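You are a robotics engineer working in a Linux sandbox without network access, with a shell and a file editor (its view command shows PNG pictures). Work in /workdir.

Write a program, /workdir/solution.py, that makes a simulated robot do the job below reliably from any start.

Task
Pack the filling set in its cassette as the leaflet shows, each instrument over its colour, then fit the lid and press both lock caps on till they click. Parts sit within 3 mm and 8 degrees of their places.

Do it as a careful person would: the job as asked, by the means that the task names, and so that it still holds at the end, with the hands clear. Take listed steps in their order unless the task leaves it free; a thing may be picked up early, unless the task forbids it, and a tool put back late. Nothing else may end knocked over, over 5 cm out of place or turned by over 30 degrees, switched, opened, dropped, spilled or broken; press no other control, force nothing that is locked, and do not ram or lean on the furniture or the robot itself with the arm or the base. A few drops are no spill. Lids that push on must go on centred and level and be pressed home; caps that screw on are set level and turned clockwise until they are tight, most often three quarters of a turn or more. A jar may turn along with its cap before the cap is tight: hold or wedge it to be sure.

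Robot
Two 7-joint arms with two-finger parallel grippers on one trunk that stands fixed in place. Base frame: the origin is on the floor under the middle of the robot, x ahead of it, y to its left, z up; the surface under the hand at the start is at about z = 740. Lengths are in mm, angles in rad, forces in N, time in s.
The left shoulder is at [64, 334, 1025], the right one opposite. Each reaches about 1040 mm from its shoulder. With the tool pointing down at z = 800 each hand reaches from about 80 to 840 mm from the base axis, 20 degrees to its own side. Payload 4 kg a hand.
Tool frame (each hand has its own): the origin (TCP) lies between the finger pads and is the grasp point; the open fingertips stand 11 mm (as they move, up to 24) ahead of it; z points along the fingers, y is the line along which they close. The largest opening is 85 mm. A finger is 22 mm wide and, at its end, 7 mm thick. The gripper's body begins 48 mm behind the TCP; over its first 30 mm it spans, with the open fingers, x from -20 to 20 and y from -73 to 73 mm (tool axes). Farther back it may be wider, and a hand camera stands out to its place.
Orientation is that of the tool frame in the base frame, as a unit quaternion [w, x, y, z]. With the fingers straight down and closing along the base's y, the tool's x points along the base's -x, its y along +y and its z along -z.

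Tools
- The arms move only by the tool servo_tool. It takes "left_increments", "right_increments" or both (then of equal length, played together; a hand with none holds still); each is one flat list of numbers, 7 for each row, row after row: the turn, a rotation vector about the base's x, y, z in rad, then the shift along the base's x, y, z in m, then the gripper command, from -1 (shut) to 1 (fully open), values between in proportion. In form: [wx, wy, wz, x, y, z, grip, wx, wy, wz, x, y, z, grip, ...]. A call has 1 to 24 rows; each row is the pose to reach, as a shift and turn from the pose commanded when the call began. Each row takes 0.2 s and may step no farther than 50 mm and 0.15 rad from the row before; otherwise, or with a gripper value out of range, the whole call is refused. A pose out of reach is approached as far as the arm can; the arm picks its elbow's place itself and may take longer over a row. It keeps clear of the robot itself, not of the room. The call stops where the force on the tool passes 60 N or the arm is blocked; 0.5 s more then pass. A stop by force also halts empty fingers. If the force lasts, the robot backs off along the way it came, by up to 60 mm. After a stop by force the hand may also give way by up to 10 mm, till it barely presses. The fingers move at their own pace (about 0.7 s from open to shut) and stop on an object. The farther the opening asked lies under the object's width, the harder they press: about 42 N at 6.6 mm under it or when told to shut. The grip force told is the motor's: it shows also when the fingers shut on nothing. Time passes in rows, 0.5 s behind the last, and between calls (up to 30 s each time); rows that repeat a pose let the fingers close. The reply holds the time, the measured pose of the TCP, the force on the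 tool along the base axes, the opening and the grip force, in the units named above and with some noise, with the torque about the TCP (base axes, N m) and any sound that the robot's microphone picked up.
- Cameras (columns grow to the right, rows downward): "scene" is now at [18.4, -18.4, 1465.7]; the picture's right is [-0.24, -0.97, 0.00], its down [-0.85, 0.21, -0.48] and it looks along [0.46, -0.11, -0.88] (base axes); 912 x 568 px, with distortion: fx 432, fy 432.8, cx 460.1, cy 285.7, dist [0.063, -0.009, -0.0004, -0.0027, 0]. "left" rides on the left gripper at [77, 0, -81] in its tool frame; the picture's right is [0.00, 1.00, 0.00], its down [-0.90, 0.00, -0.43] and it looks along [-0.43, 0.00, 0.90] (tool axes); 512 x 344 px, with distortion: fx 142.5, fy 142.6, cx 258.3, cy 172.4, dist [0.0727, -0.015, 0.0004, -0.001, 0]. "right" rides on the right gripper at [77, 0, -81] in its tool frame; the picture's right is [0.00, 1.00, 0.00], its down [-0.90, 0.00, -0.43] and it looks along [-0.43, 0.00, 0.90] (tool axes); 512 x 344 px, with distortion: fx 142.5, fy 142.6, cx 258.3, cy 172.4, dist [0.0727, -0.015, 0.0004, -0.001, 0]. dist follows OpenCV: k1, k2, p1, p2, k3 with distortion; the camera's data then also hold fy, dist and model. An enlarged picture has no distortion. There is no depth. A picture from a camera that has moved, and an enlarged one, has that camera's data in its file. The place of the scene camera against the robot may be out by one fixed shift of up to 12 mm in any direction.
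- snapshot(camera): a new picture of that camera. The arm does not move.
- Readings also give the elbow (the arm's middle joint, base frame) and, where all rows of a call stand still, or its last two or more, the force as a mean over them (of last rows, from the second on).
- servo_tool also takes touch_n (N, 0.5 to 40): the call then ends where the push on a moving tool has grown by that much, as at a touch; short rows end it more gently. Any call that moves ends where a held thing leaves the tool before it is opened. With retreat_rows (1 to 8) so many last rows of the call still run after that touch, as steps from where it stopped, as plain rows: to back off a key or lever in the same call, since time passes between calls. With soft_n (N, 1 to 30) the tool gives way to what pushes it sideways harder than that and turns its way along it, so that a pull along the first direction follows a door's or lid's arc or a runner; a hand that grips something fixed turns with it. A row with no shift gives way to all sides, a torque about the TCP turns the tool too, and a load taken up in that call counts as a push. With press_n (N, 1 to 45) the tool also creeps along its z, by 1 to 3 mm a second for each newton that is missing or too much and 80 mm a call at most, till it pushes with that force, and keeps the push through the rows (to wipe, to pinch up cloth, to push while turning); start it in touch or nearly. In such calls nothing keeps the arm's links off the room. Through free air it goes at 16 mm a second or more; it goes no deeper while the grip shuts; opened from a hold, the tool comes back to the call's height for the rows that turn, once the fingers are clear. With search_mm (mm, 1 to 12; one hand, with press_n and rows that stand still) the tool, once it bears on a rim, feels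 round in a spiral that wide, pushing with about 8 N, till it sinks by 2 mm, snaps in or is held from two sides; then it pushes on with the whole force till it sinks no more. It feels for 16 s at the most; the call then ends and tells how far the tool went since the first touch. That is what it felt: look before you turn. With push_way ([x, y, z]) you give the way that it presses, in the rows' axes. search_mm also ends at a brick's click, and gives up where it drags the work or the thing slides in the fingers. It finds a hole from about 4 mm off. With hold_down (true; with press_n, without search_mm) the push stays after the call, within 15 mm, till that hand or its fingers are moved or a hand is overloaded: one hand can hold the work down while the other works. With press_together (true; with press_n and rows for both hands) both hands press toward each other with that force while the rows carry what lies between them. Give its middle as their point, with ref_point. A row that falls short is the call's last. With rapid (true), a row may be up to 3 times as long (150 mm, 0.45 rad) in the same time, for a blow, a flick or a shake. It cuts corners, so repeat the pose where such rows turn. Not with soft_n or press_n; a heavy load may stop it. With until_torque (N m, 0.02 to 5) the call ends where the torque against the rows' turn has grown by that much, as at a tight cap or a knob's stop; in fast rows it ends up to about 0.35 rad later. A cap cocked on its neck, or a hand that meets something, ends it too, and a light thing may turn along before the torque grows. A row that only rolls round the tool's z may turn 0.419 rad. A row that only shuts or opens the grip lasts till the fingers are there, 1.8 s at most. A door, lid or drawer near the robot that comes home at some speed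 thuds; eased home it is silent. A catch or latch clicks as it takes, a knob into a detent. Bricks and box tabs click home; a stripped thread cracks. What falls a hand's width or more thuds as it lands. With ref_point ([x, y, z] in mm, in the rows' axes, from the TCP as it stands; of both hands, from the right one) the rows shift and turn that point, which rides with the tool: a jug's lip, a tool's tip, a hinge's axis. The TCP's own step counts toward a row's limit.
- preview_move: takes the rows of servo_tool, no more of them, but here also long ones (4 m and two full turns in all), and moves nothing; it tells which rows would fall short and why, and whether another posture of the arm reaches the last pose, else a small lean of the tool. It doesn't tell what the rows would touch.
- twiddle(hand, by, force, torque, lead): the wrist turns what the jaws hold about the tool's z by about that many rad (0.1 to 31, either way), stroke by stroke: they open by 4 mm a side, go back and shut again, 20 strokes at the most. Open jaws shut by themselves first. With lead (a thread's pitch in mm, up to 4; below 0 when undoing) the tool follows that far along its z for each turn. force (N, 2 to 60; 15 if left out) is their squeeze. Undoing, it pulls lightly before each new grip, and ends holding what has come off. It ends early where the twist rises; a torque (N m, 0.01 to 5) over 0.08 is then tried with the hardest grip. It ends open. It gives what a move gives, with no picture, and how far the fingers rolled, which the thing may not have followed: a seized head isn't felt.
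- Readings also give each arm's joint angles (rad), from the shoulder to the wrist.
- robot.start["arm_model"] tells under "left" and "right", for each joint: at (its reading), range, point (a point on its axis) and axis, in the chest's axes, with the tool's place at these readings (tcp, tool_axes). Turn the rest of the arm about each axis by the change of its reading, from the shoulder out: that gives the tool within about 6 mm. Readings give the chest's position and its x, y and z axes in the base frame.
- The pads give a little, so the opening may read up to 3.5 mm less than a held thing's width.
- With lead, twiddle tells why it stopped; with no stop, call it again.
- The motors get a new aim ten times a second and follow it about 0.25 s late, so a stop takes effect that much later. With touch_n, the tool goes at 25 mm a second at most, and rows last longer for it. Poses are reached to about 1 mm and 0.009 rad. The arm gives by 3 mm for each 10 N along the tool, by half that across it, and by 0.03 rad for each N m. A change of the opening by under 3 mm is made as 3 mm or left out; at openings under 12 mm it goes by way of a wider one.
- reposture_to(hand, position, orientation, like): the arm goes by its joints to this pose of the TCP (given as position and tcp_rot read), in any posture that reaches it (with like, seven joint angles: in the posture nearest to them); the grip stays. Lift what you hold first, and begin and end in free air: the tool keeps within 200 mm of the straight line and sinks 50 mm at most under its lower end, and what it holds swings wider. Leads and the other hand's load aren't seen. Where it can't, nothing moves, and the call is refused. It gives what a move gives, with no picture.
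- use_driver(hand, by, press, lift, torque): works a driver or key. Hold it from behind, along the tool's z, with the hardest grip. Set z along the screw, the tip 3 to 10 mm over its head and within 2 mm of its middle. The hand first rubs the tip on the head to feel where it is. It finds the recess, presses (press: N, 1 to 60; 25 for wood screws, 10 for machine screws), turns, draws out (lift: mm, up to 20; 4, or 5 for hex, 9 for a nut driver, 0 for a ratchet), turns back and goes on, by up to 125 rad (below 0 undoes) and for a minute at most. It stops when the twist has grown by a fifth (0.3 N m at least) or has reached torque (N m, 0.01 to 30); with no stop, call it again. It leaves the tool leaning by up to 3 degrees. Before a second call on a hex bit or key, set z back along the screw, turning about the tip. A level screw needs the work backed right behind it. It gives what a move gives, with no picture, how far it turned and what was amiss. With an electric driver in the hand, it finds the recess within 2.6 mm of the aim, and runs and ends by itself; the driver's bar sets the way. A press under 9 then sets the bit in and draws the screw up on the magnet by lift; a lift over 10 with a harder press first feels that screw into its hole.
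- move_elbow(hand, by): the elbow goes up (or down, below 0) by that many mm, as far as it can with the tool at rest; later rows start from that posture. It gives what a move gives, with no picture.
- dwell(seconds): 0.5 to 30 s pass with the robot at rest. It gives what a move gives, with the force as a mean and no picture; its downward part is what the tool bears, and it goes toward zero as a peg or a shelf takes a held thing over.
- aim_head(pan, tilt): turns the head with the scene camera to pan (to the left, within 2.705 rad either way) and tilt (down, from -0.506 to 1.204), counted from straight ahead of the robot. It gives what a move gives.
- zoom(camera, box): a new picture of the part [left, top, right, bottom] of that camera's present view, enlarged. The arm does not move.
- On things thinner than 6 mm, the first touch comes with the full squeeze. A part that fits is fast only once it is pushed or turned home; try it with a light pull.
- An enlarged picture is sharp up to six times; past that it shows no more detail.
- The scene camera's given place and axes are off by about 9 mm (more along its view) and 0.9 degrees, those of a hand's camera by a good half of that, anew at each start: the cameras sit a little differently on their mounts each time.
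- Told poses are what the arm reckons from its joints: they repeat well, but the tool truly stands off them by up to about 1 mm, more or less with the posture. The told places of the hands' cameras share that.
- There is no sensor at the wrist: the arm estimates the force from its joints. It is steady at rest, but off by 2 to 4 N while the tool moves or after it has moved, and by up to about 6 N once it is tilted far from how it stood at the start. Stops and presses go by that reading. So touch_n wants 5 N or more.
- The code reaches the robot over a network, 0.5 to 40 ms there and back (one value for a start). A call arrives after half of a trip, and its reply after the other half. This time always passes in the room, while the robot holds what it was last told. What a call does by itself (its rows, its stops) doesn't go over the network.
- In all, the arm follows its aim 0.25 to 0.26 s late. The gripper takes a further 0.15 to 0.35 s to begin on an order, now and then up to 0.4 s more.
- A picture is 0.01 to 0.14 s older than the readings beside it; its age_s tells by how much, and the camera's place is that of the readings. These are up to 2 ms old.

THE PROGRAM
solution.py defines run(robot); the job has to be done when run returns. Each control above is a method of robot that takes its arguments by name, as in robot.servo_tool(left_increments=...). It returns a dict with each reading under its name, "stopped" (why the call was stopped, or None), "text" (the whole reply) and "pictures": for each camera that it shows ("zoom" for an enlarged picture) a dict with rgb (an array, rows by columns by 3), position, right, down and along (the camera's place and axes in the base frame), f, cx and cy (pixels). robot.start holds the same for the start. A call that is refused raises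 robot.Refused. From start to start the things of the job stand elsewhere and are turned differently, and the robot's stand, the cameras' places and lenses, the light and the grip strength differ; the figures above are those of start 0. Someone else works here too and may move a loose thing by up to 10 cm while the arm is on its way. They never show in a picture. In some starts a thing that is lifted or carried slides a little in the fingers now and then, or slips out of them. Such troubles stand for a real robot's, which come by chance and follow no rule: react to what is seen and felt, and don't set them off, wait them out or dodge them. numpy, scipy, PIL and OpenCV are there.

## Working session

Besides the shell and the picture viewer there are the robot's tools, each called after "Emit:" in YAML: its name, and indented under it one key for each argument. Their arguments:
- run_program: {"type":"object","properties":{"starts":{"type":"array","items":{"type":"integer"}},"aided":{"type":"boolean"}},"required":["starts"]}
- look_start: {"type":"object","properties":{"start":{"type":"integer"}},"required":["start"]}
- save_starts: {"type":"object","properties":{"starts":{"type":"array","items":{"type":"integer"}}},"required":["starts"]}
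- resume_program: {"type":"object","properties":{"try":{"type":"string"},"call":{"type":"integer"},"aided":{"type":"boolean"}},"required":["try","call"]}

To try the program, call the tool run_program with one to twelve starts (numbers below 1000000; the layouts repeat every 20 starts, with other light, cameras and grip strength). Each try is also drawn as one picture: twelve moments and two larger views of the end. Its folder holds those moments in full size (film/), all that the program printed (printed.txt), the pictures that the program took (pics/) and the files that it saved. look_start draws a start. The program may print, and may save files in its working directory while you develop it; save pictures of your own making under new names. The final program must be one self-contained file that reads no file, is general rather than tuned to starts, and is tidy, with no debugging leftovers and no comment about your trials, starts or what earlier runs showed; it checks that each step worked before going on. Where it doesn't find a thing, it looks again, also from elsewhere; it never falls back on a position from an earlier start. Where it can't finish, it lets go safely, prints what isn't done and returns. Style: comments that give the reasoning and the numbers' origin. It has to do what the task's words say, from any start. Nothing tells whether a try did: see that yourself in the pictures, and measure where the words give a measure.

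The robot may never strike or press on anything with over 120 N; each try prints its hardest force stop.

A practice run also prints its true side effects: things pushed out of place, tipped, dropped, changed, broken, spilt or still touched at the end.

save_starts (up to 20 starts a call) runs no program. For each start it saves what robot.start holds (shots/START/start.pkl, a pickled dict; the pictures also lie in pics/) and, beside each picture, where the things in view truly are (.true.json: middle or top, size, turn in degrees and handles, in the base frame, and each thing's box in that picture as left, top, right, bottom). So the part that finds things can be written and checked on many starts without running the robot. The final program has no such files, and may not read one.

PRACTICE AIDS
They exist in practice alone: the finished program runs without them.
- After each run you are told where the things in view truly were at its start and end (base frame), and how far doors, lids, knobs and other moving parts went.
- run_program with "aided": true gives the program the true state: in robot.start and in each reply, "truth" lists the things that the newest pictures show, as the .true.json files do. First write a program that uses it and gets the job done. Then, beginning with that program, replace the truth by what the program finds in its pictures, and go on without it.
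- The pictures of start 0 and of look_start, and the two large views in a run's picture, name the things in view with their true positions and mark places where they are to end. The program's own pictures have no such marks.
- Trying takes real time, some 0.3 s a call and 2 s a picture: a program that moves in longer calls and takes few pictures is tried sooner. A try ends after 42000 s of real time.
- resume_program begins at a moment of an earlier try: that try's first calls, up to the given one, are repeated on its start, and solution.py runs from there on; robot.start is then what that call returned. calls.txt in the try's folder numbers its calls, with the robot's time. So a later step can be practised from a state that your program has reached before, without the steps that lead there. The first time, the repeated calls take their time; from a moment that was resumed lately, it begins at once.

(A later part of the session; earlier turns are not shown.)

Emit:
run_program:
  starts: [20,22,23,24,25,26]
  aided: true

```text
start 20: the program ran to its end; ended at 338 s after 341 calls; force stops 0; side effects: none; picture: runs/007_start20/film.png
truly, at the start (base frame, mm): small bur holder middle [341.0, -150.0, 762.0], turned -90.0 degrees; small steel pot middle [257.0, -253.0, 762.0], turned -164.0 degrees; indicator card middle [291.0, -150.0, 762.0], turned -90.0 degrees; notched rack middle [338.0, -30.0, 759.0], turned 0.0 degrees; notched rack middle [288.0, -30.0, 759.0], turned 0.0 degrees; red handled mirror middle [361.0, -341.0, 763.0], turned -90.0 degrees; orange handled probe middle [451.0, -340.0, 763.0], turned -90.0 degrees; yellow handled probe middle [540.0, -339.0, 763.0], turned -90.0 degrees; green handled excavator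 middle [316.0, -327.0, 763.0], turned -90.0 degrees; blue handled plugger middle [496.0, -327.0, 763.0], turned -90.0 degrees; purple handled burnisher middle [406.0, -327.0, 763.0], turned -90.0 degrees; slotted steel lid middle [449.0, 153.0, 760.0], turned 0.0 degrees; lock cap middle [288.0, 185.0, 757.0], turned -90.0 degrees; lock cap middle [289.0, 149.0, 757.0], turned 113.0 degrees; leaflet middle [693.0, -77.0, 873.0], turned -91.0 degrees; filling set cassette middle [474.0, -85.0, 771.0], turned -90.0 degrees
truly, at the end (base frame, mm): small bur holder middle [551.0, -29.0, 765.0], turned -90.0 degrees; small steel pot middle [257.0, -253.0, 762.0], turned -164.0 degrees; indicator card middle [558.0, -90.0, 770.0], turned -90.0 degrees; notched rack middle [459.0, -127.0, 762.0], turned -90.0 degrees; notched rack middle [459.0, -43.0, 762.0], turned -90.0 degrees; red handled mirror middle [399.0, -98.0, 766.0], turned -90.0 degrees; orange handled probe middle [423.0, -99.0, 766.0], turned -90.0 degrees; yellow handled probe middle [445.0, -98.0, 766.0], turned -90.0 degrees; green handled excavator middle [471.0, -85.0, 766.0], turned -90.0 degrees; blue handled plugger middle [495.0, -85.0, 766.0], turned -90.0 degrees; purple handled burnisher middle [519.0, -85.0, 766.0], turned -90.0 degrees; slotted steel lid middle [474.0, -84.0, 790.0], turned 90.0 degrees; lock cap middle [474.0, 26.0, 791.0], turned -90.0 degrees; lock cap middle [474.0, -196.0, 792.0], turned 116.0 degrees; work board middle [416.0, -85.0, 751.0], turned -90.0 degrees; filling set cassette middle [474.0, -85.0, 771.0], turned -90.0 degrees
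t324.6 to [474.   26.  808.9] err [ 0.  -0.1  4.5] F [ 0.9 -0.3 -0.7] w 18.0 gf 30.6 sw 5 j7 0.867 ['the right upper arm leant on something, up to 12 N', 'stops so far: 1', "stopped in row 5 (left hand): the force on the tool changed by as much as was asked; the commanded pose now lies on the row's line, as far along as the tool got"]
DOWN [-0.1 -0.1  3.5]
  left t325.9 to [474.   25.9 811.4] err [ 0.3 -0.2  1.9] F [0.4 0.1 3.2] w 18.0 gf 30.8 sw 5 j7 0.867 ['the right upper arm leant on something, up to 12 N', 'stops so far: 1']
PRESS 2 [ 0.3 -0.3  3.4] [0.4 0.1 3.2]
  left t327.2 to [474.3  25.7 811.3] err [0.2 0.1 1.9] F [-0.7  1.1  6.8] w 18.0 gf 30.7 sw 5 j7 0.867 ['the right upper arm leant on something, up to 10 N', 'stops so far: 1']
PRESS 4 [ 0.5 -0.2  3.3] [-0.7  1.1  6.8]
  left t328.5 to [474.5  25.8 811.2] err [0.  0.2 1.8] F [-2.   1.8 10.6] w 18.0 gf 30.8 sw 5 j7 0.867 ['the right upper arm leant on something, up to 8 N', 'stops so far: 1']
PRESS 6 [0.5 0.  3.1] [-2.   1.8 10.6]
  left t329.8 to [474.5  26.  811. ] err [0. 0. 2.] F [-1.6  2.6 13.8] w 18.0 gf 30.7 sw 5 j7 0.866 ['the right upper arm leant on something, up to 7 N', 'stops so far: 1']
PRESS 8 [0.6 0.  3.1] [-1.6  2.6 13.8]
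  left t331.1 to [474.5  26.  811. ] err [0.1 0.  1.8] F [-2.6  3.3 17.2] w 18.0 gf 30.8 sw 5 j7 0.866 ['the right upper arm leant on something, up to 6 N', 'stops so far: 1']
PRESS 10 [ 0.6 -0.   2.9] [-2.6  3.3 17.2]
  left t332.5 to [474.6  26.  810.8] err [-0.2  0.   0.8] F [-4.4  3.4 20.1] w 18.0 gf 31.0 sw 5 j7 0.867 ['the right upper arm leant on something, up to 7 N', 'heard: snap', 'stops so far: 1']
PRESS 12 [ 0.4 -0.1  1.7] [-4.4  3.4 20.1]
  left t333.2 to [474.4  26.  821.8] err [  0.   -0.  -10.2] F [ 2.4 -1.1  2. ] w 18.0 gf 30.6 sw 5 j7 0.864 ['the right upper arm leant on something, up to 17 N', 'stops so far: 1']
  left t334.3 to [474.4  26.  811.6] err [-1.1  0.  -0.4] F [0.8 0.9 0.3] w 21.9 gf 0.1 sw 5 j7 0.864 ['the right upper arm leant on something, up to 18 N', 'stops so far: 1']
  left t335.4 to [473.2  26.1 861.2] err [0.2 0.  0. ] F [ 1.3 -0.5 -2.6] w 21.9 gf 0.1 sw 5 j7 0.867 ['the right upper arm leant on something, up to 18 N', 'stops so far: 1']
RESULT cap [([0.0, 111.0, 41.0], -90.0, 0, [783.0, 798.0]), ([0.0, -111.0, 42.0], 116.0, 0, [785.0, 800.0])]
  left t337.9 to [ 330.  330. 1000.] err [ 0.1 -0.2 -0.3] F [-0.2 -0.4  0.8] w 21.9 gf 0.1 sw 1 j7 1.578 ['the right upper arm leant on something, up to 25 N', 'stops so far: 1']

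start 22: the program ran to its end; ended at 332 s after 318 calls; force stops 0; side effects: none; picture: runs/007_start22/film.png
truly, at the start (base frame, mm): small bur holder middle [341.0, -50.0, 762.0], turned -90.0 degrees; small steel pot middle [277.0, -137.0, 762.0], turned -26.0 degrees; indicator card middle [291.0, -50.0, 762.0], turned -90.0 degrees; notched rack middle [338.0, 70.0, 759.0], turned 0.0 degrees; notched rack middle [288.0, 70.0, 759.0], turned 0.0 degrees; red handled mirror middle [361.0, -241.0, 763.0], turned -90.0 degrees; orange handled probe middle [451.0, -240.0, 763.0], turned -90.0 degrees; yellow handled probe middle [540.0, -239.0, 763.0], turned -90.0 degrees; green handled excavator middle [316.0, -227.0, 763.0], turned -90.0 degrees; blue handled plugger middle [496.0, -227.0, 763.0], turned -90.0 degrees; purple handled burnisher middle [406.0, -227.0, 763.0], turned -90.0 degrees; slotted steel lid middle [449.0, 253.0, 760.0], turned 0.0 degrees; lock cap middle [288.0, 285.0, 757.0], turned -90.0 degrees; lock cap middle [288.0, 215.0, 757.0], turned -90.0 degrees; filling set cassette middle [474.0, 15.0, 771.0], turned -90.0 degrees; leaflet middle [695.0, -9.0, 873.0], turned -90.0 degrees
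truly, at the end (base frame, mm): small bur holder middle [552.0, 70.0, 765.0], turned -90.0 degrees; small steel pot middle [551.0, -49.0, 765.0], turned -29.0 degrees; indicator card middle [537.0, 9.0, 758.0], turned -90.0 degrees; notched rack middle [459.0, -28.0, 762.0], turned -90.0 degrees; notched rack middle [460.0, 57.0, 762.0], turned -90.0 degrees; red handled mirror middle [400.0, 1.0, 766.0], turned -90.0 degrees; orange handled probe middle [423.0, 2.0, 766.0], turned -90.0 degrees; yellow handled probe middle [446.0, 2.0, 766.0], turned -90.0 degrees; green handled excavator middle [471.0, 15.0, 766.0], turned -90.0 degrees; blue handled plugger middle [495.0, 14.0, 766.0], turned -90.0 degrees; purple handled burnisher middle [520.0, 14.0, 766.0], turned -90.0 degrees; slotted steel lid middle [474.0, 14.0, 790.0], turned 90.0 degrees; lock cap middle [474.0, 126.0, 791.0], turned -90.0 degrees; lock cap middle [474.0, -96.0, 791.0], turned -90.0 degrees; work board middle [416.0, 15.0, 751.0], turned -90.0 degrees; filling set cassette middle [474.0, 15.0, 771.0], turned -90.0 degrees
 as was asked; the commanded pose now lies on the row's line, as far along as the tool got"]
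DOWN [-0.5  0.7  3.7]
RESULT pot [([77.0, -63.0, 15.0], -29.0, 0, [753.0, 777.0])]
== bur holder
WIDTHS 40.0 40.0 40.0
HELD 40.0 40.0 [551.   70.9 796.7] -0.2 [([552.0, 71.0, 809.0], -90.0, 0)]
DOWN [-0.1  0.2  0.8]
RESULT bur holder [([77.0, 56.0, 15.0], -90.0, 0, [753.0, 778.0])]
== lid
WIDTHS 12.1 12.1 12.1
HELD 12.1 12.1 [473.6  14.7 825.3] 89.8 [([474.0, 14.0, 836.0], 90.0, 0)]
DOWN [-0.   0.4  0.5]
RESULT lid [([0.0, 0.0, 40.0], 90.0, 0, [780.0, 801.0])]
== cap
WIDTHS 18.0 18.0 18.0
HELD 18.0 18.0 [474.5 -96.4 826.5] 0.2 [([288.0, 285.0, 757.0], -90.0, 0), ([474.0, -97.0, 834.0], -89.0, 1)]
  left t286.1 to [474.  -96.  808.9] err [0.1 0.1 8.2] F [2.  1.1 2.5] w 18.0 gf 36.0 sw 11 j7 0.651 ["stopped in row 5 (left hand): the force on the tool changed by as much as was asked; the commanded pose now lies on the row's line, as far along as the tool got"]
DOWN [0.2 0.1 7.2]
PRESS 2 [0.3 0.2 7. ] [1.8 1.6 3.3]
PRESS 4 [0.2 0.1 3.6] [0.8 3.8 2.1]
PRESS 6 [ 0.3 -0.   2.3] [1.  1.8 3.6]
PRESS 8 [ 0.4 -0.   2.3] [0.2 2.5 6.9]
PRESS 10 [ 0.4 -0.   2.2] [-0.5  3.5 10.1]
PRESS 12 [ 0.7 -0.   2.1] [-1.3  4.4 13.1]
PRESS 14 [ 0.8 -0.2  2.1] [-1.   5.1 15.9]
PRESS 16 [ 0.9 -0.2  2. ] [-1.8  6.1 18.9]
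  left t298.1 to [474.7 -96.1 809.9] err [-0.3  0.1  1.2] F [-2.6  6.5 21.2] w 18.0 gf 36.3 sw 11 j7 0.649 ['heard: snap']
PRESS 18 [ 0.6 -0.1  1.2] [-2.6  6.5 21.2]
RESULT cap [([-186.0, 270.0, 7.0], -90.0, 0, [750.0, 765.0]), ([0.0, -111.0, 41.0], -90.0, 0, [783.0, 798.0])]
== cap
WIDTHS 18.0 18.0 18.0
HELD 18.0 18.0 [474.7 125.7 826.1] 0.0 [([475.0, 126.0, 833.0], -90.0, 0), ([474.0, -96.0, 791.0], -90.0, 0)]
  left t318.4 to [474.  126.  808.9] err [-0.5 -0.4  4.4] F [ 0.1 -0.5  2.4] w 18.0 gf 35.7 sw 20 j7 0.695 ["stopped in row 5 (left hand): the force on the tool changed by as much as was asked; the commanded pose now lies on the row's line, as far along as the tool got"]
DOWN [-0.4 -0.4  3.4]
PRESS 2 [-0.1 -0.4  3.3] [-0.4 -0.2  5.8]
PRESS 4 [ 0.5 -0.6  3.1] [-1.3  0.3  9.9]
PRESS 6 [ 0.6 -0.6  3.1] [-2.5  0.  13.9]
PRESS 8 [ 0.7 -0.6  3. ] [-3.6  0.5 17.8]
PRESS 10 [ 0.7 -0.6  2.8] [-4.4  1.  21.6]
  left t326.4 to [474.5 125.3 810.7] err [-0.5  0.4  1.3] F [-5.2  1.4 23.5] w 18.0 gf 36.2 sw 20 j7 0.693 ['heard: snap']
PRESS 12 [ 0.2 -0.2  2.1] [-5.2  1.4 23.5]
RESULT cap [([0.0, 111.0, 41.0], -90.0, 0, [783.0, 798.0]), ([0.0, -111.0, 41.0], -90.0, 0, [783.0, 798.0])]

start 23: the program ran to its end; ended at 327 s after 335 calls; force stops 0; side effects: none; picture: runs/007_start23/film.png
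truly, at the start (base frame, mm): small bur holder middle [402.0, -169.0, 762.0], turned 95.0 degrees; small steel pot middle [308.0, -272.0, 762.0], turned 30.0 degrees; indicator card middle [341.0, -150.0, 762.0], turned -90.0 degrees; notched rack middle [388.0, -30.0, 759.0], turned 0.0 degrees; notched rack middle [348.0, 11.0, 759.0], turned -8.0 degrees; red handled mirror middle [411.0, -341.0, 763.0], turned -90.0 degrees; orange handled probe middle [501.0, -340.0, 763.0], turned -90.0 degrees; yellow handled probe middle [590.0, -339.0, 763.0], turned -90.0 degrees; green handled excavator middle [366.0, -327.0, 763.0], turned -90.0 degrees; blue handled plugger middle [546.0, -327.0, 763.0], turned -90.0 degrees; purple handled burnisher middle [456.0, -327.0, 763.0], turned -90.0 degrees; slotted steel lid middle [499.0, 153.0, 760.0], turned 0.0 degrees; lock cap middle [338.0, 185.0, 757.0], turned -90.0 degrees; lock cap middle [340.0, 144.0, 757.0], turned 26.0 degrees; work board middle [466.0, -85.0, 751.0], turned -90.0 degrees; filling set cassette middle [524.0, -85.0, 771.0], turned -90.0 degrees
truly, at the end (base frame, mm): small bur holder middle [601.0, -30.0, 765.0], turned 90.0 degrees; small steel pot middle [601.0, -149.0, 765.0], turned 34.0 degrees; indicator card middle [601.0, -91.0, 765.0], turned -90.0 degrees; notched rack middle [509.0, -128.0, 762.0], turned -90.0 degrees; notched rack middle [509.0, -43.0, 762.0], turned -90.0 degrees; red handled mirror middle [449.0, -99.0, 766.0], turned -90.0 degrees; orange handled probe middle [474.0, -99.0, 766.0], turned -90.0 degrees; yellow handled probe middle [496.0, -99.0, 766.0], turned -90.0 degrees; green handled excavator middle [522.0, -85.0, 766.0], turned -90.0 degrees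; blue handled plugger middle [545.0, -86.0, 766.0], turned -90.0 degrees; purple handled burnisher middle [569.0, -85.0, 766.0], turned -90.0 degrees; slotted steel lid middle [524.0, -85.0, 790.0], turned 90.0 degrees; lock cap middle [524.0, 26.0, 791.0], turned -89.0 degrees; lock cap middle [524.0, -196.0, 791.0], turned 26.0 degrees; work board middle [466.0, -85.0, 751.0], turned -90.0 degrees; filling set cassette middle [524.0, -85.0, 771.0], turned -90.0 degrees
 sw -22 j7 -0.347 ["stopped in row 6 (left hand): the force on the tool changed by as much as was asked; the commanded pose now lies on the row's line, as far along as the tool got"]
DOWN [-0.5  0.3  3.2]
RESULT bur holder [([77.0, 56.0, 15.0], 90.0, 0, [753.0, 778.0])]
== lid
WIDTHS 12.0 12.0 12.0
HELD 12.0 12.0 [522.7 -85.3 824. ] 89.5 [([523.0, -86.0, 834.0], 89.0, 0)]
DOWN [0.1 0.1 0.3]
RESULT lid [([0.0, 0.0, 40.0], 90.0, 0, [780.0, 801.0])]
== cap
WIDTHS 17.9 17.9 17.9
HELD 17.9 17.9 [ 523.2 -195.5  826.1] 0.1 [([338.0, 185.0, 757.0], -90.0, 0), ([523.0, -196.0, 833.0], 26.0, 0)]
  left t279.0 to [ 524.  -196.   808.9] err [0.2 0.3 4.3] F [ 0.7 -2.4  1.3] w 17.9 gf 30.8 sw -3 j7 0.759 ["stopped in row 5 (left hand): the force on the tool changed by as much as was asked; the commanded pose now lies on the row's line, as far along as the tool got"]
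DOWN [0.1 0.3 3.3]
PRESS 2 [0.3 0.1 3.3] [ 0.4 -2.1  3.1]
PRESS 4 [ 0.4 -0.1  3.2] [ 0.5 -1.7  5.4]
PRESS 6 [ 0.5 -0.2  3.2] [-0.3 -0.6  7.6]
PRESS 8 [ 0.6 -0.2  3.1] [-1.2  0.3 10.4]
PRESS 10 [ 0.6 -0.3  3.1] [-1.9  1.2 12.8]
PRESS 12 [ 0.7 -0.3  3. ] [-2.8  2.2 15.3]
PRESS 14 [ 0.9 -0.4  3.1] [-3.6  3.3 17.7]
PRESS 16 [ 1.1 -0.7  3. ] [-4.4  4.  20.3]
  left t290.8 to [ 524.9 -196.5  810.9] err [-0.1  0.   1.1] F [-4.6  5.  21.8] w 17.9 gf 30.8 sw -2 j7 0.759 ['heard: snap']
PRESS 18 [ 0.9 -0.6  2.1] [-4.6  5.  21.8]
RESULT cap [([-186.0, 270.0, 7.0], -90.0, 0, [750.0, 765.0]), ([0.0, -111.0, 41.0], 26.0, 0, [783.0, 798.0])]
== cap
WIDTHS 17.9 17.9 17.9
HELD 17.9 17.9 [523.2  26.5 826.5] 0.2 [([523.0, 26.0, 834.0], -89.0, 0), ([524.0, -196.0, 791.0], 26.0, 0)]
  left t310.0 to [524.   26.  808.9] err [-0.2 -0.3  3.9] F [ 0.2 -1.3  1.4] w 17.9 gf 31.2 sw -3 j7 1.059 ["stopped in row 6 (left hand): the force on the tool changed by as much as was asked; the commanded pose now lies on the row's line, as far along as the tool got"]
DOWN [-0.2 -0.2  2.9]
PRESS 2 [ 0.  -0.3  2.9] [-0.4 -0.8  4.4]
PRESS 4 [ 0.1 -0.3  2.8] [-0.3 -0.6  7.2]
PRESS 6 [ 0.3 -0.3  2.8] [-1.   0.2 10.4]
PRESS 8 [ 0.5 -0.2  2.7] [-2.3  0.9 13.6]
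PRESS 10 [ 0.6 -0.6  2.8] [-3.4  1.7 17. ]
PRESS 12 [ 0.6 -0.6  2.7] [-4.3  2.3 20.5]
PRESS 14 [ 0.8 -0.7  2.6] [-5.4  3.  23.6]
  left t320.5 to [524.6  25.3 810.5] err [0.1 0.  0. ] F [-6.4  3.  23.4] w 17.9 gf 30.5 sw -3 j7 1.059 ['heard: snap']
PRESS 16 [ 0.8 -0.7  0.6] [-6.4  3.  23.4]
RESULT cap [([0.0, 111.0, 41.0], -89.0, 0, [783.0, 798.0]), ([0.0, -111.0, 41.0], 26.0, 0, [783.0, 798.0])]

start 24: the program ran to its end; ended at 340 s after 330 calls; force stops 0; side effects: none; picture: runs/007_start24/film.png
truly, at the start (base frame, mm): small bur holder middle [441.0, -150.0, 762.0], turned -90.0 degrees; small steel pot middle [371.0, -273.0, 762.0], turned 43.0 degrees; indicator card middle [391.0, -150.0, 762.0], turned -90.0 degrees; notched rack middle [438.0, -30.0, 759.0], turned 0.0 degrees; notched rack middle [388.0, -30.0, 759.0], turned 0.0 degrees; red handled mirror middle [461.0, -341.0, 763.0], turned -90.0 degrees; orange handled probe middle [551.0, -340.0, 763.0], turned -90.0 degrees; yellow handled probe middle [640.0, -339.0, 763.0], turned -90.0 degrees; green handled excavator middle [416.0, -327.0, 763.0], turned -90.0 degrees; blue handled plugger middle [596.0, -327.0, 763.0], turned -90.0 degrees; purple handled burnisher middle [506.0, -327.0, 763.0], turned -90.0 degrees; slotted steel lid middle [549.0, 153.0, 760.0], turned 0.0 degrees; lock cap middle [390.0, 150.0, 757.0], turned -42.0 degrees; lock cap middle [385.0, 75.0, 757.0], turned -170.0 degrees; filling set cassette middle [574.0, -85.0, 771.0], turned -90.0 degrees; work board middle [516.0, -85.0, 751.0], turned -90.0 degrees
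truly, at the end (base frame, mm): small bur holder middle [652.0, -29.0, 765.0], turned -90.0 degrees; small steel pot middle [652.0, -149.0, 765.0], turned 42.0 degrees; indicator card middle [637.0, -91.0, 758.0], turned -90.0 degrees; notched rack middle [559.0, -127.0, 762.0], turned -90.0 degrees; notched rack middle [560.0, -43.0, 762.0], turned -90.0 degrees; red handled mirror middle [499.0, -97.0, 766.0], turned -90.0 degrees; orange handled probe middle [523.0, -98.0, 766.0], turned -90.0 degrees; yellow handled probe middle [546.0, -97.0, 766.0], turned -90.0 degrees; green handled excavator middle [572.0, -85.0, 766.0], turned -90.0 degrees; blue handled plugger middle [596.0, -83.0, 766.0], turned -90.0 degrees; purple handled burnisher middle [620.0, -84.0, 766.0], turned -91.0 degrees; slotted steel lid middle [574.0, -84.0, 790.0], turned 90.0 degrees; lock cap middle [575.0, 26.0, 792.0], turned -32.0 degrees; lock cap middle [574.0, -196.0, 791.0], turned -169.0 degrees; work board middle [516.0, -85.0, 751.0], turned -90.0 degrees; filling set cassette middle [574.0, -85.0, 771.0], turned -90.0 degrees
], 43.0, 0)]
DOWN [-0.2  0.5  0.7]
RESULT pot [([78.0, -64.0, 15.0], 43.0, 0, [753.0, 777.0])]
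== bur holder
WIDTHS 40.0 40.0 40.0
HELD 40.0 40.0 [651.5 -29.2 797. ] 0.1 [([651.0, -29.0, 810.0], -90.0, 0)]
DOWN [0.6 0.2 0.3]
RESULT bur holder [([78.0, 56.0, 15.0], -90.0, 0, [753.0, 778.0])]
== lid
WIDTHS 12.0 12.0 12.0
HELD 12.0 12.0 [573.1 -84.6 824.5] 89.6 [([573.0, -83.0, 835.0], 90.0, 1)]
DOWN [ 0.2 -0.  -0.3]
RESULT lid [([0.0, 1.0, 40.0], 90.0, 0, [780.0, 801.0])]
== cap
WIDTHS 17.6 17.6 17.6
HELD 17.6 17.6 [ 567.3 -187.7  825. ] 0.2 [([390.0, 150.0, 757.0], -42.0, 0), ([567.0, -187.0, 832.0], -169.0, 1)]
  left t282.3 to [ 574.  -196.   808.9] err [-1.2  1.4  9.1] F [1.4 2.3 0.9] w 17.6 gf 31.6 sw 47 j7 0.784 ["stopped in row 6 (left hand): the force on the tool changed by as much as was asked; the commanded pose now lies on the row's line, as far along as the tool got"]
DOWN [-0.8  1.1  8.1]
PRESS 2 [-0.1  0.7  7.4] [1.8 2.5 3.3]
PRESS 4 [-0.4  0.5  3.7] [ 3.3 -1.6  1.5]
PRESS 6 [-0.3  0.5  3.3] [ 3.3 -1.2  3.2]
PRESS 8 [-0.4  0.6  3.2] [2.5 0.8 6.4]
PRESS 10 [-0.5  0.6  3.1] [1.7 1.3 8.2]
PRESS 12 [-0.4  0.3  3. ] [1.7 2.1 9.3]
PRESS 14 [-0.4  0.3  2.9] [ 1.1  1.6 10.9]
  left t293.0 to [ 573.  -195.3  810.8] err [0.3 0.2 1. ] F [ 2.2  2.2 10.8] w 17.6 gf 32.1 sw -5 j7 0.808 ['heard: snap']
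PRESS 16 [-0.1  0.4  1.9] [ 2.2  2.2 10.8]
RESULT cap [([-184.0, 235.0, 7.0], -42.0, 0, [750.0, 765.0]), ([0.0, -110.0, 41.0], -169.0, 0, [783.0, 798.0])]
== cap
WIDTHS 18.1 18.1 18.1
HELD 18.1 18.1 [574.1  27.1 825.6] 0.1 [([574.0, 27.0, 833.0], -42.0, 0), ([574.0, -195.0, 791.0], -169.0, 0)]
  left t317.4 to [574.   26.  808.9] err [0.5 0.4 4.1] F [1.  2.9 0.1] w 18.1 gf 32.0 sw -17 j7 1.285 ["stopped in row 5 (left hand): the force on the tool changed by as much as was asked; the commanded pose now lies on the row's line, as far along as the tool got"]
DOWN [0.5 0.4 3.1]
PRESS 2 [0.7 0.4 3. ] [-0.6  4.3  4.2]
PRESS 4 [0.7 0.3 3. ] [-0.5  4.7  7. ]
PRESS 6 [0.9 0.4 3. ] [-1.2  4.   9.7]
PRESS 8 [1.  0.3 2.9] [-2.5  5.7 12.9]
PRESS 10 [1.1 0.4 2.9] [-3.   5.2 16. ]
PRESS 12 [1.2 0.4 3.1] [-4.6  7.1 19.2]
PRESS 14 [1.3 0.4 3.1] [-5.4  6.3 22. ]
PRESS 16 [1.4 0.2 2.8] [-6.6  7.1 24.8]
PRESS 18 [ 1.6 -0.1  1. ] [-4.9  6.7 23.9]
PRESS 20 [ 1.7 -0.7 -1.3] [-5.9  7.2 24. ]
PRESS 22 [ 1.5 -1.2 -2.9] [-5.7  5.2 24.1]
PRESS 24 [ 1.6 -1.2 -3. ] [-6.5  6.2 27.7]
RESULT cap [([1.0, 111.0, 42.0], -32.0, 0, [785.0, 800.0]), ([0.0, -111.0, 41.0], -169.0, 0, [783.0, 798.0])]

start 25: the program ran to its end; ended at 335 s after 335 calls; force stops 0; side effects: none; picture: runs/007_start25/film.png
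truly, at the start (base frame, mm): small bur holder middle [391.0, -50.0, 762.0], turned -90.0 degrees; small steel pot middle [510.0, -137.0, 762.0], turned -27.0 degrees; indicator card middle [341.0, -50.0, 762.0], turned -90.0 degrees; notched rack middle [388.0, 70.0, 759.0], turned 0.0 degrees; notched rack middle [329.0, 59.0, 759.0], turned 10.0 degrees; red handled mirror middle [411.0, -241.0, 763.0], turned -90.0 degrees; orange handled probe middle [501.0, -240.0, 763.0], turned -90.0 degrees; yellow handled probe middle [590.0, -240.0, 763.0], turned -90.0 degrees; green handled excavator middle [366.0, -227.0, 763.0], turned -90.0 degrees; blue handled plugger middle [546.0, -227.0, 763.0], turned -90.0 degrees; purple handled burnisher middle [456.0, -227.0, 763.0], turned -90.0 degrees; slotted steel lid middle [499.0, 253.0, 760.0], turned 0.0 degrees; lock cap middle [327.0, 255.0, 757.0], turned -105.0 degrees; lock cap middle [338.0, 215.0, 757.0], turned -90.0 degrees; filling set cassette middle [524.0, 15.0, 771.0], turned -90.0 degrees; work board middle [466.0, 15.0, 751.0], turned -90.0 degrees
truly, at the end (base frame, mm): small bur holder middle [601.0, 70.0, 765.0], turned -90.0 degrees; small steel pot middle [600.0, -50.0, 765.0], turned -27.0 degrees; indicator card middle [601.0, 9.0, 765.0], turned -90.0 degrees; notched rack middle [509.0, -27.0, 762.0], turned -90.0 degrees; notched rack middle [510.0, 57.0, 762.0], turned 90.0 degrees; red handled mirror middle [450.0, 2.0, 766.0], turned -90.0 degrees; orange handled probe middle [473.0, 2.0, 766.0], turned -90.0 degrees; yellow handled probe middle [496.0, 3.0, 766.0], turned -90.0 degrees; green handled excavator middle [521.0, 15.0, 766.0], turned -90.0 degrees; blue handled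 plugger middle [546.0, 15.0, 766.0], turned -90.0 degrees; purple handled burnisher middle [570.0, 15.0, 766.0], turned -90.0 degrees; slotted steel lid middle [524.0, 15.0, 790.0], turned 90.0 degrees; lock cap middle [524.0, 126.0, 791.0], turned -106.0 degrees; lock cap middle [524.0, -96.0, 791.0], turned -90.0 degrees; work board middle [466.0, 15.0, 751.0], turned -90.0 degrees; filling set cassette middle [524.0, 15.0, 771.0], turned -90.0 degrees
797.1] 0.0 [([601.0, 9.0, 809.0], -90.0, 1)]
DOWN [-0.6 -0.1  1.9]
RESULT card [([77.0, -5.0, 15.0], -90.0, 4, [753.0, 777.0])]
== pot
WIDTHS 21.4 21.4 21.4
HELD 21.4 21.4 [601.9 -48.2 797.5] -0.2 [([601.0, -48.0, 810.0], -27.0, 0)]
DOWN [ 0.6  0.5 -0.1]
RESULT pot [([77.0, -64.0, 15.0], -27.0, 0, [753.0, 777.0])]
== bur holder
WIDTHS 39.9 39.9 39.9
HELD 39.9 39.9 [601.4  70.5 797.9] 0.1 [([601.0, 70.0, 811.0], -90.0, 1)]
DOWN [ 0.4 -0.2 -0.1]
RESULT bur holder [([77.0, 56.0, 15.0], -90.0, 0, [753.0, 778.0])]
== lid
WIDTHS 11.9 11.9 11.9
HELD 11.9 11.9 [525.   14.8 823.4] 89.8 [([525.0, 15.0, 834.0], 90.0, 0)]
DOWN [ 0.3  0.5 -0.1]
RESULT lid [([0.0, 0.0, 40.0], 90.0, 0, [780.0, 801.0])]
== cap
WIDTHS 18.2 18.2 18.2
HELD 18.2 18.2 [523.4 -96.8 825.8] 0.1 [([327.0, 255.0, 757.0], -105.0, 0), ([523.0, -97.0, 834.0], -90.0, 1)]
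  left t292.5 to [524.  -96.  808.9] err [0.3 0.7 3.5] F [2.5 1.1 2. ] w 18.2 gf 40.1 sw 11 j7 0.744 ["stopped in row 6 (left hand): the force on the tool changed by as much as was asked; the commanded pose now lies on the row's line, as far along as the tool got"]
DOWN [0.2 0.6 2.5]
PRESS 2 [0.5 0.5 2.4] [2.  1.7 4.6]
PRESS 4 [0.7 0.5 2.3] [1.  2.7 7.6]
PRESS 6 [0.7 0.5 2.2] [ 1.4  3.2 10.2]
PRESS 8 [0.7 0.5 2.2] [ 0.7  4.1 13. ]
  left t299.1 to [524.7 -95.4 810.1] err [-0.3  0.3  1.1] F [ 0.1  5.4 15.2] w 18.2 gf 39.5 sw 10 j7 0.74 ['heard: snap']
PRESS 10 [0.4 0.9 1.3] [ 0.1  5.4 15.2]
RESULT cap [([-197.0, 240.0, 7.0], -105.0, 0, [750.0, 765.0]), ([0.0, -111.0, 41.0], -90.0, 0, [783.0, 798.0])]
== cap
WIDTHS 17.5 17.5 17.5
HELD 17.5 17.5 [525.  125.  825.6] -0.3 [([525.0, 125.0, 833.0], -106.0, 0), ([524.0, -96.0, 791.0], -90.0, 0)]
  left t320.6 to [524.  126.  808.9] err [ 0.6 -0.3  4.1] F [1.7 0.3 1.6] w 17.5 gf 40.1 sw 9 j7 1.005 ["stopped in row 5 (left hand): the force on the tool changed by as much as was asked; the commanded pose now lies on the row's line, as far along as the tool got"]
DOWN [ 0.6 -0.3  3.1]
PRESS 2 [ 0.7 -0.4  3. ] [1.9 1.  4.6]
PRESS 4 [ 0.8 -0.4  2.9] [1.2 1.5 8.1]
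PRESS 6 [ 1.  -0.4  2.9] [ 0.   2.  11.8]
PRESS 8 [ 1.1 -0.4  2.8] [-1.1  2.6 15.4]
PRESS 10 [ 1.2 -0.4  2.7] [-2.1  3.1 19. ]
PRESS 12 [ 1.1 -0.4  2.7] [-3.3  3.7 22.6]
  left t329.9 to [525.  125.6 810.6] err [-0.3  0.3  1. ] F [-4.1  5.5 24.9] w 17.5 gf 39.3 sw 9 j7 1.002 ['heard: snap']
PRESS 14 [ 0.9 -0.1  1.7] [-4.1  5.5 24.9]
RESULT cap [([0.0, 111.0, 41.0], -106.0, 0, [783.0, 798.0]), ([0.0, -111.0, 41.0], -90.0, 0, [783.0, 798.0])]

start 26: the program ran to its end; ended at 342 s after 342 calls; force stops 0; side effects: none; picture: runs/007_start26/film.png
truly, at the start (base frame, mm): small bur holder middle [391.0, -50.0, 762.0], turned -90.0 degrees; small steel pot middle [318.0, -170.0, 762.0], turned 2.0 degrees; indicator card middle [341.0, -50.0, 762.0], turned -90.0 degrees; notched rack middle [388.0, 70.0, 759.0], turned 0.0 degrees; notched rack middle [338.0, 70.0, 759.0], turned 0.0 degrees; red handled mirror middle [411.0, -241.0, 763.0], turned -90.0 degrees; orange handled probe middle [501.0, -240.0, 763.0], turned -90.0 degrees; yellow handled probe middle [590.0, -239.0, 763.0], turned -90.0 degrees; green handled excavator middle [366.0, -227.0, 763.0], turned -90.0 degrees; blue handled plugger middle [546.0, -227.0, 763.0], turned -90.0 degrees; purple handled burnisher middle [456.0, -227.0, 763.0], turned -90.0 degrees; slotted steel lid middle [499.0, 253.0, 760.0], turned 0.0 degrees; lock cap middle [353.0, 223.0, 757.0], turned 4.0 degrees; lock cap middle [340.0, 172.0, 757.0], turned -148.0 degrees; filling set cassette middle [524.0, 15.0, 771.0], turned -90.0 degrees; work board middle [466.0, 15.0, 751.0], turned -90.0 degrees
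truly, at the end (base frame, mm): small bur holder middle [601.0, 71.0, 765.0], turned -90.0 degrees; small steel pot middle [602.0, -50.0, 765.0], turned 1.0 degrees; indicator card middle [602.0, 9.0, 765.0], turned -90.0 degrees; notched rack middle [510.0, -27.0, 762.0], turned -90.0 degrees; notched rack middle [509.0, 57.0, 762.0], turned -90.0 degrees; red handled mirror middle [450.0, 0.0, 766.0], turned -90.0 degrees; orange handled probe middle [473.0, 2.0, 766.0], turned -90.0 degrees; yellow handled probe middle [496.0, 2.0, 766.0], turned -90.0 degrees; green handled excavator middle [521.0, 15.0, 766.0], turned -89.0 degrees; blue handled plugger middle [546.0, 14.0, 766.0], turned -90.0 degrees; purple handled burnisher middle [570.0, 15.0, 766.0], turned -90.0 degrees; slotted steel lid middle [525.0, 14.0, 790.0], turned 90.0 degrees; lock cap middle [524.0, 126.0, 792.0], turned 20.0 degrees; lock cap middle [524.0, -96.0, 792.0], turned -154.0 degrees; work board middle [466.0, 15.0, 751.0], turned -90.0 degrees; filling set cassette middle [524.0, 15.0, 771.0], turned -90.0 degrees
: [750.0, 765.0]} {'name': 'lock cap', 'centre': [344.0, 139.0, 757.0], 'size': [18.0, 18.0, 15.0], 'yaw': -148.0, 'tilt': 0, 'foot_top_z': [750.0, 765.0]}
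MOVED {'name': 'lock cap', 'centre': [344.0, 139.0, 757.0], 'size': [18.0, 18.0, 15.0], 'yaw': -148.0, 'tilt': 0, 'foot_top_z': [750.0, 765.0]} {'name': 'lock cap', 'centre': [350.0, 97.0, 757.0], 'size': [18.0, 18.0, 15.0], 'yaw': -147.0, 'tilt': 0, 'foot_top_z': [750.0, 765.0]}
WIDTHS 17.6 17.6 17.6
HELD 17.6 17.6 [523.9 -95.6 826.4] -0.2 [([353.0, 223.0, 757.0], 4.0, 0), ([524.0, -97.0, 834.0], -150.0, 0)]
  left t283.5 to [524.  -96.  808.9] err [0.5 0.3 9.4] F [ 0.  -1.8  0.7] w 17.6 gf 20.8 sw 12 j7 0.716 ["stopped in row 5 (left hand): the force on the tool changed by as much as was asked; the commanded pose now lies on the row's line, as far along as the tool got"]
DOWN [0.5 0.4 8.4]
PRESS 2 [0.3 0.6 8.1] [ 0.1 -1.3  2.7]
PRESS 4 [0.3 0.7 4. ] [0.  0.3 0.5]
PRESS 6 [0.5 0.5 3.3] [-0.5  0.8  2.4]
PRESS 8 [0.7 0.3 3.2] [-1.2  1.9  5.4]
PRESS 10 [0.7 0.3 3.2] [-0.7  1.9  7.8]
PRESS 12 [0.7 0.2 3.1] [-1.4  2.6 10.5]
PRESS 14 [0.8 0.1 3.1] [-2.4  3.5 13.7]
PRESS 16 [0.8 0.  3. ] [-2.5  2.9 16.1]
PRESS 18 [ 0.9 -0.6  1.7] [-3.   2.4 16.3]
PRESS 20 [ 1.1 -1.2 -0.1] [-2.1  1.9 15.7]
PRESS 22 [ 0.8 -1.2 -1.2] [-2.6  2.2 16.7]
PRESS 24 [ 0.8 -1.7 -2.8] [-2.8  2.4 18.2]
RESULT cap [([-171.0, 208.0, 7.0], 4.0, 0, [750.0, 765.0]), ([0.0, -111.0, 42.0], -154.0, 0, [785.0, 800.0])]
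== cap
WIDTHS 18.1 18.1 17.6
HELD 18.1 17.6 [524.  125.7 826.9] 0.3 [([524.0, 126.0, 835.0], 11.0, 0), ([524.0, -96.0, 792.0], -154.0, 0)]
  left t319.6 to [524.  126.  808.9] err [0.5 0.  3.8] F [-0.8 -4.6  2.1] w 17.6 gf 20.2 sw 10 j7 0.986 ["stopped in row 5 (left hand): the force on the tool changed by as much as was asked; the commanded pose now lies on the row's line, as far along as the tool got"]
DOWN [0.5 0.  2.8]
PRESS 2 [ 0.5 -0.2  2.8] [-1.2 -3.6  5.6]
PRESS 4 [ 0.7 -0.   2.7] [-0.6 -4.1  8.6]
PRESS 6 [ 1.  -0.3  2.7] [-1.6 -3.6 12.3]
PRESS 8 [ 1.1 -0.4  2.6] [-2.8 -3.2 15.8]
PRESS 10 [ 1.1 -0.6  1.8] [-3.2 -2.7 17.3]
PRESS 12 [ 1.2 -0.8  0.2] [-3.5 -2.5 17.5]
PRESS 14 [ 1.1 -1.2 -1.1] [-3.8 -2.2 18.6]
PRESS 16 [ 1.  -1.3 -2.6] [-3.6 -1.5 19.8]
PRESS 18 [ 1.  -1.3 -2.6] [-4.4 -1.3 22.8]
PRESS 20 [ 1.  -1.3 -2.7] [-5.5 -0.8 26.4]
PRESS 22 [ 1.1 -1.4 -2.7] [-6.3 -1.5 29.8]
PRESS 24 [ 1.1 -1.3 -2.7] [-7.4  0.5 33.7]
RESULT cap [([0.0, 111.0, 42.0], 20.0, 0, [785.0, 800.0]), ([0.0, -111.0, 42.0], -154.0, 0, [785.0, 800.0])]
```

```bash
cd /workdir && grep -n "leant" runs/007_start20/printed.txt | head -5 | cut -c1-330; echo; grep -B6 -m1 "leant" runs/007_start20/printed.txt | cut -c1-250;  for s in 20 22 23 24 25 26; do echo "#### $s"; grep -h "MOVED\|missing\|tilted\|heard\|left the\|slip" runs/007_start$s/printed.txt | grep -v snap | cut -c1-300; grep -A8 "== card" runs/007_start$s/printed.txt | grep -v "^==" | cut -c1-140 | head -6; done
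```

```text
56:  right t231.8 to [ 330. -330. 1000.] err [ 21.3  18.9 -14.9] F [ 0.3  0.8 -0.7] w 26.0 gf 0.2 sw -82 j7 0.134 ['the right upper arm leant on something, up to 19 N', 'stops so far: 1', 'stopped in row 12 (right hand): the arm was blocked (upper arm on something outside); the commanded pose is now the measured one']
58:  left t232.6 to [329.5 330.9 999.9] err [ 0.3 -0.2 -0.3] F [ 0.1  0.5 -0.6] w 85.2 gf 0.1 sw 1 j7 1.578 ['the right upper arm leant on something, up to 10 N', 'stops so far: 1']
59:  left t235.8 to [ 341. -150.  855.] err [ 0.1 -0.5  0.1] F [0.3 1.6 0. ] w 46.4 gf 0.0 sw -11 j7 -0.864 ['the right upper arm leant on something, up to 14 N', 'stops so far: 1']
60:  left t236.6 to [ 341. -150.  830.] err [0.2 0.1 0.4] F [0.6 0.7 0.2] w 46.4 gf 0.1 sw -11 j7 -0.84 ['the right upper arm leant on something, up to 14 N', 'stops so far: 1']
61:  left t237.4 to [ 341.  -150.   791.7] err [-0.2  0.6  0. ] F [ 0.2  0.6 -0.5] w 46.4 gf 0.0 sw -11 j7 -0.834 ['the right upper arm leant on something, up to 15 N', 'stops so far: 1']

RESULT card [([84.0, -5.0, 20.0], -90.0, 38, [759.0, 781.0])]
== pot
WIDTHS 0.0 0.0 0.0
HELD 0.0 0.0 [ 551.7 -148.8  797.1] -0.2 [([257.0, -253.0, 762.0], -164.0, 0)]
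DOWN [ 0.3  0.2 -0.4]
RESULT pot [([-217.0, -168.0, 12.0], -164.0, 0, [750.0, 774.0])]
  right t231.8 to [ 330. -330. 1000.] err [ 21.3  18.9 -14.9] F [ 0.3  0.8 -0.7] w 26.0 gf 0.2 sw -82 j7 0.134 ['the right upper arm leant on something, up to 19 N', 'stops so far: 1', 'stopped in row 12 (right hand): the arm was blocked (upper arm o
#### 20
MOVED {'name': 'notched rack', 'centre': [338.0, -30.0, 759.0], 'size': [12.0, 146.0, 19.0], 'yaw': 0.0, 'tilt': 0, 'foot_top_z': [750.0, 769.0]} {'name': 'notched rack', 'centre': [331.0, 3.0, 759.0], 'size': [12.0, 146.0, 19.0], 'yaw': 0.0, 'tilt': 0, 'foot_top_z': [750.0, 769.0]}
MOVED {'name': 'notched rack', 'centre': [331.0, 3.0, 759.0], 'size': [12.0, 146.0, 19.0], 'yaw': 0.0, 'tilt': 0, 'foot_top_z': [750.0, 769.0]} {'name': 'notched rack', 'centre': [326.0, 31.0, 759.0], 'size': [12.0, 146.0, 19.0], 'yaw': 0.0, 'tilt': 0, 'foot_top_z': [750.0, 769.0]}
WIDTHS 1.5 1.5 1.5
HELD 1.5 1.5 [551.2 -90.6 796.3] 0.4 [([551.0, -90.0, 809.0], -90.0, 1)]
  right t204.1 to [551.  -90.5 796.8] err [-0.4  0.5  6.2] F [-0.9  2.2 -1.3] w 1.5 gf 24.5 sw 3 j7 1.183 ["stopped in row 4 (right hand): t
DOWN [-0.4  0.3  8.2]
RESULT card [([84.0, -5.0, 20.0], -90.0, 38, [759.0, 781.0])]
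WIDTHS 0.0 0.0 0.0
#### 22
WIDTHS 1.5 1.5 1.5
HELD 1.5 1.5 [550.3   9.7 798. ] -0.2 [([551.0, 10.0, 810.0], -90.0, 0)]
  right t198.2 to [551.    9.5 796.8] err [0.3 0.1 6.9] F [-2.2  1.1  1.3] w 1.5 gf 29.1 sw -31 j7 0.595 ["stopped in row 5 (right hand): th
DOWN [0.5 0.1 8.9]
RESULT card [([62.0, -6.0, 8.0], -89.0, 111, [753.0, 763.0])]
WIDTHS 21.6 21.6 21.6
#### 23
WIDTHS 1.6 1.6 1.6
HELD 1.6 1.6 [600.3 -91.2 797. ] -0.1 [([601.0, -91.0, 810.0], -90.0, 1)]
  right t190.9 to [601.  -90.5 796.8] err [ 0.2 -0.2  5.2] F [ 1.4 -2.   1.4] w 1.6 gf 23.9 sw 12 j7 1.346 ["stopped in row 4 (right hand): 
DOWN [ 0.  -0.3  7.2]
RESULT card [([77.0, -5.0, 15.0], -90.0, 0, [753.0, 777.0])]
WIDTHS 21.6 21.6 21.6
#### 24
WIDTHS 1.5 1.5 1.5
HELD 1.5 1.5 [650.5 -89.7 796.7] -0.2 [([651.0, -90.0, 808.0], -90.0, 0)]
  right t190.9 to [651.  -90.5 796.8] err [0.6 0.4 6.8] F [ 0.2  2.6 -2. ] w 1.5 gf 25.1 sw -31 j7 0.888 ["stopped in row 5 (right hand): th
DOWN [0.8 0.5 8.8]
RESULT card [([63.0, -6.0, 8.0], -89.0, 111, [753.0, 763.0])]
WIDTHS 21.6 21.6 21.6
#### 25
MOVED {'name': 'notched rack', 'centre': [388.0, 70.0, 759.0], 'size': [12.0, 146.0, 19.0], 'yaw': 0.0, 'tilt': 0, 'foot_top_z': [750.0, 769.0]} {'name': 'notched rack', 'centre': [377.0, 124.0, 759.0], 'size': [12.0, 146.0, 19.0], 'yaw': 0.0, 'tilt': 0, 'foot_top_z': [750.0, 769.0]}
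MOVED {'name': 'notched rack', 'centre': [377.0, 124.0, 759.0], 'size': [12.0, 146.0, 19.0], 'yaw': 0.0, 'tilt': 0, 'foot_top_z': [750.0, 769.0]} {'name': 'notched rack', 'centre': [375.0, 134.0, 759.0], 'size': [12.0, 146.0, 19.0], 'yaw': 0.0, 'tilt': 0, 'foot_top_z': [750.0, 769.0]}
WIDTHS 1.7 1.7 1.7
HELD 1.7 1.7 [601.1   9.3 797.1] 0.0 [([601.0, 9.0, 809.0], -90.0, 1)]
DOWN [-0.6 -0.1  1.9]
RESULT card [([77.0, -5.0, 15.0], -90.0, 4, [753.0, 777.0])]
WIDTHS 21.4 21.4 21.4
HELD 21.4 21.4 [601.9 -48.2 797.5] -0.2 [([601.0, -48.0, 810.0], -27.0, 0)]
#### 26
MOVED {'name': 'lock cap', 'centre': [340.0, 172.0, 757.0], 'size': [18.0, 18.0, 15.0], 'yaw': -148.0, 'tilt': 0, 'foot_top_z': [750.0, 765.0]} {'name': 'lock cap', 'centre': [344.0, 139.0, 757.0], 'size': [18.0, 18.0, 15.0], 'yaw': -148.0, 'tilt': 0, 'foot_top_z': [750.0, 765.0]}
MOVED {'name': 'lock cap', 'centre': [344.0, 139.0, 757.0], 'size': [18.0, 18.0, 15.0], 'yaw': -148.0, 'tilt': 0, 'foot_top_z': [750.0, 765.0]} {'name': 'lock cap', 'centre': [350.0, 97.0, 757.0], 'size': [18.0, 18.0, 15.0], 'yaw': -147.0, 'tilt': 0, 'foot_top_z': [750.0, 765.0]}
WIDTHS 1.6 1.6 1.6
HELD 1.6 1.6 [601.7   8.8 797.1] 0.2 [([601.0, 9.0, 809.0], -90.0, 1)]
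DOWN [-0.  -0.2  2.2]
RESULT card [([78.0, -5.0, 15.0], -90.0, 0, [753.0, 777.0])]
WIDTHS 20.8 20.8 20.8
HELD 20.8 20.8 [601.1 -48.7 796.9] 0.1 [([602.0, -49.0, 808.0], 1.0, 1)]
```

```bash
cd /workdir && for s in 20 22 23 24 25 26; do echo "#### $s"; grep -h "^==\|WIDTHS\|HELD" runs/007_start$s/printed.txt | python -c "
import sys,re,ast,numpy as np
name=None
out=[]
for l in sys.stdin:
    if l.startswith('=='): name=l[3:].split()[0]
    elif l.startswith('WIDTHS'): w=l.split()[1:]
    else:
        m=re.match(r'HELD \S+ \S+ \[(.*?)\] (\S+) (.*)',l); e=np.array(m[1].split(),float); L=ast.literal_eval(m[3])
        if not L: out.append(name+' none'); continue
        t=min(L,key=lambda t:np.linalg.norm(np.array(t[0])-e)); d=np.array(t[0])-e
        out.append(f'{name}({d[0]:.0f},{d[1]:.0f},{d[2]:.0f}|t{t[2]}'+('' if len(set(w))==1 else ' '+'/'.join(w))+')')
print(' '.join(out))
"; done
```

```text
#### 20
rack(1,-0,10|t1) rack(0,0,10|t1) red(-0,0,0|t0) orange(-1,-1,0|t0 9.5/9.2/9.2) yellow(-2,-0,-0|t1 9.5/9.5/9.2) green(-0,0,-0|t0 9.5/9.5/9.2) blue(-0,1,1|t0 9.5/9.5/9.2) purple(-0,0,-0|t0 9.5/9.2/9.2) card(-0,1,13|t1) pot(-295,-104,-35|t0) bur(0,0,13|t1) lid(-0,0,12|t1) cap(-1,0,8|t0) cap(-0,-0,7|t0)
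#### 22
rack(-0,0,11|t2) rack(1,0,9|t0) red(1,-0,0|t1) orange(1,-1,0|t0 9.7/9.7/9.2) yellow(-1,0,1|t0) green(0,0,0|t0 9.7/9.2/9.2) blue(-0,1,-2|t1) purple(0,-0,0|t0) card(1,0,12|t0) pot(1,-0,12|t0) bur(1,0,12|t0) lid(0,-1,11|t0) cap(-0,-1,8|t1) cap(0,0,7|t0)
#### 23
rack(1,0,10|t0) rack(-0,-0,10|t0) red(-0,-0,0|t0) orange(0,-1,1|t1) yellow(-2,-1,-0|t0) green(1,0,0|t1) blue(-0,0,1|t1) purple(0,0,1|t0) card(1,0,13|t1) pot(0,-0,12|t0) bur(1,-1,12|t1) lid(0,-1,10|t0) cap(-0,-0,7|t0) cap(-0,-0,8|t0)
#### 24
rack(2,-1,10|t1) rack(1,-0,10|t1) red(1,1,-0|t0) orange(1,1,2|t1 9.7/9.2/9.2) yellow(-0,0,1|t0 9.7/9.2/9.2) green(1,-0,0|t1) blue(1,2,1|t1 9.7/9.7/9.2) purple(1,1,1|t1 9.7/9.7/9.2) card(0,-0,11|t0) pot(0,-0,12|t0) bur(-0,0,13|t0) lid(-0,2,10|t1) cap(-0,1,7|t1) cap(-0,-0,7|t0)
#### 25
rack(2,-0,9|t1) rack(-0,-0,10|t1) red(0,1,0|t1) orange(-0,-1,0|t0) yellow(-1,1,0|t0) green(-0,1,0|t0) blue(-0,-0,1|t0) purple(0,0,-0|t0) card(-0,-0,12|t1) pot(-1,0,12|t0) bur(-0,-0,13|t1) lid(0,0,11|t0) cap(-0,-0,8|t1) cap(0,0,7|t0)
#### 26
rack(1,-0,10|t0) rack(-1,-0,10|t0) red(-0,-0,0|t3) orange(-0,-1,0|t1) yellow(-2,1,-0|t1 9.7/9.7/9.2) green(-1,-0,-0|t0) blue(-0,0,-0|t1) purple(-1,0,0|t0) card(-1,0,12|t1) pot(1,-0,11|t1) bur(1,0,10|t1) lid(0,-1,11|t0) cap(0,-1,8|t0) cap(0,0,8|t0 18.1/18.1/17.6)
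```

```bash
cd /workdir && ls runs/007_start22 | head -70 | tr '\n' ' '; grep -n "" runs/007_start22/calls.txt | sed -n 185,215p | cut -c1-170
```

```text
01_survey.pkl 02_survey.pkl 03_prerack.pkl 04_heldrack.pkl 05_postrack.pkl 06_prerack.pkl 07_heldrack.pkl 08_postrack.pkl 09_prered.pkl 10_heldred.pkl 11_postred.pkl 12_preorange.pkl 13_heldorange.pkl 14_postorange.pkl 15_preyellow.pkl 16_heldyellow.pkl 17_postyellow.pkl 18_pregreen.pkl 19_heldgreen.pkl 20_postgreen.pkl 21_preblue.pkl 22_heldblue.pkl 23_postblue.pkl 24_prepurple.pkl 25_heldpurple.pkl 26_postpurple.pkl 27_precard.pkl 28_heldcard.pkl 29_postcard.pkl 30_prepot.pkl 31_heldpot.pkl 32_postpot.pkl 33_prebur.pkl 34_heldbur.pkl 35_postbur.pkl 36_prelid.pkl 37_heldlid.pkl 38_postlid.pkl 39_precap.pkl 40_heldcap.pkl 41_postcap.pkl 42_precap.pkl 43_heldcap.pkl 44_postcap.pkl calls.txt film film.png pics printed.txt solution.py 185:185 194.7 s zoom
186:186 195.8 s servo_tool
187:187 196.6 s servo_tool
188:188 198.2 s servo_tool
189:189 199.7 s servo_tool
190:190 200.8 s servo_tool
191:191 200.8 s zoom
192:192 200.9 s snapshot
193:193 201.7 s servo_tool
194:194 204.6 s servo_tool
195:195 205.3 s servo_tool
196:196 205.3 s zoom
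197:197 206.8 s servo_tool
198:198 207.6 s servo_tool
199:199 208.3 s servo_tool
200:200 209.1 s servo_tool
201:201 210.1 s servo_tool
202:202 211.4 s servo_tool
203:203 212.7 s servo_tool
204:204 215.5 s servo_tool
205:205 215.5 s zoom
206:206 216.5 s servo_tool
207:207 217.2 s servo_tool
208:208 217.9 s servo_tool
209:209 218.8 s servo_tool
210:210 220.5 s servo_tool
211:211 221.6 s servo_tool
212:212 222.9 s servo_tool
213:213 222.9 s zoom
214:214 226.3 s servo_tool
215:215 226.4 s snapshot
```

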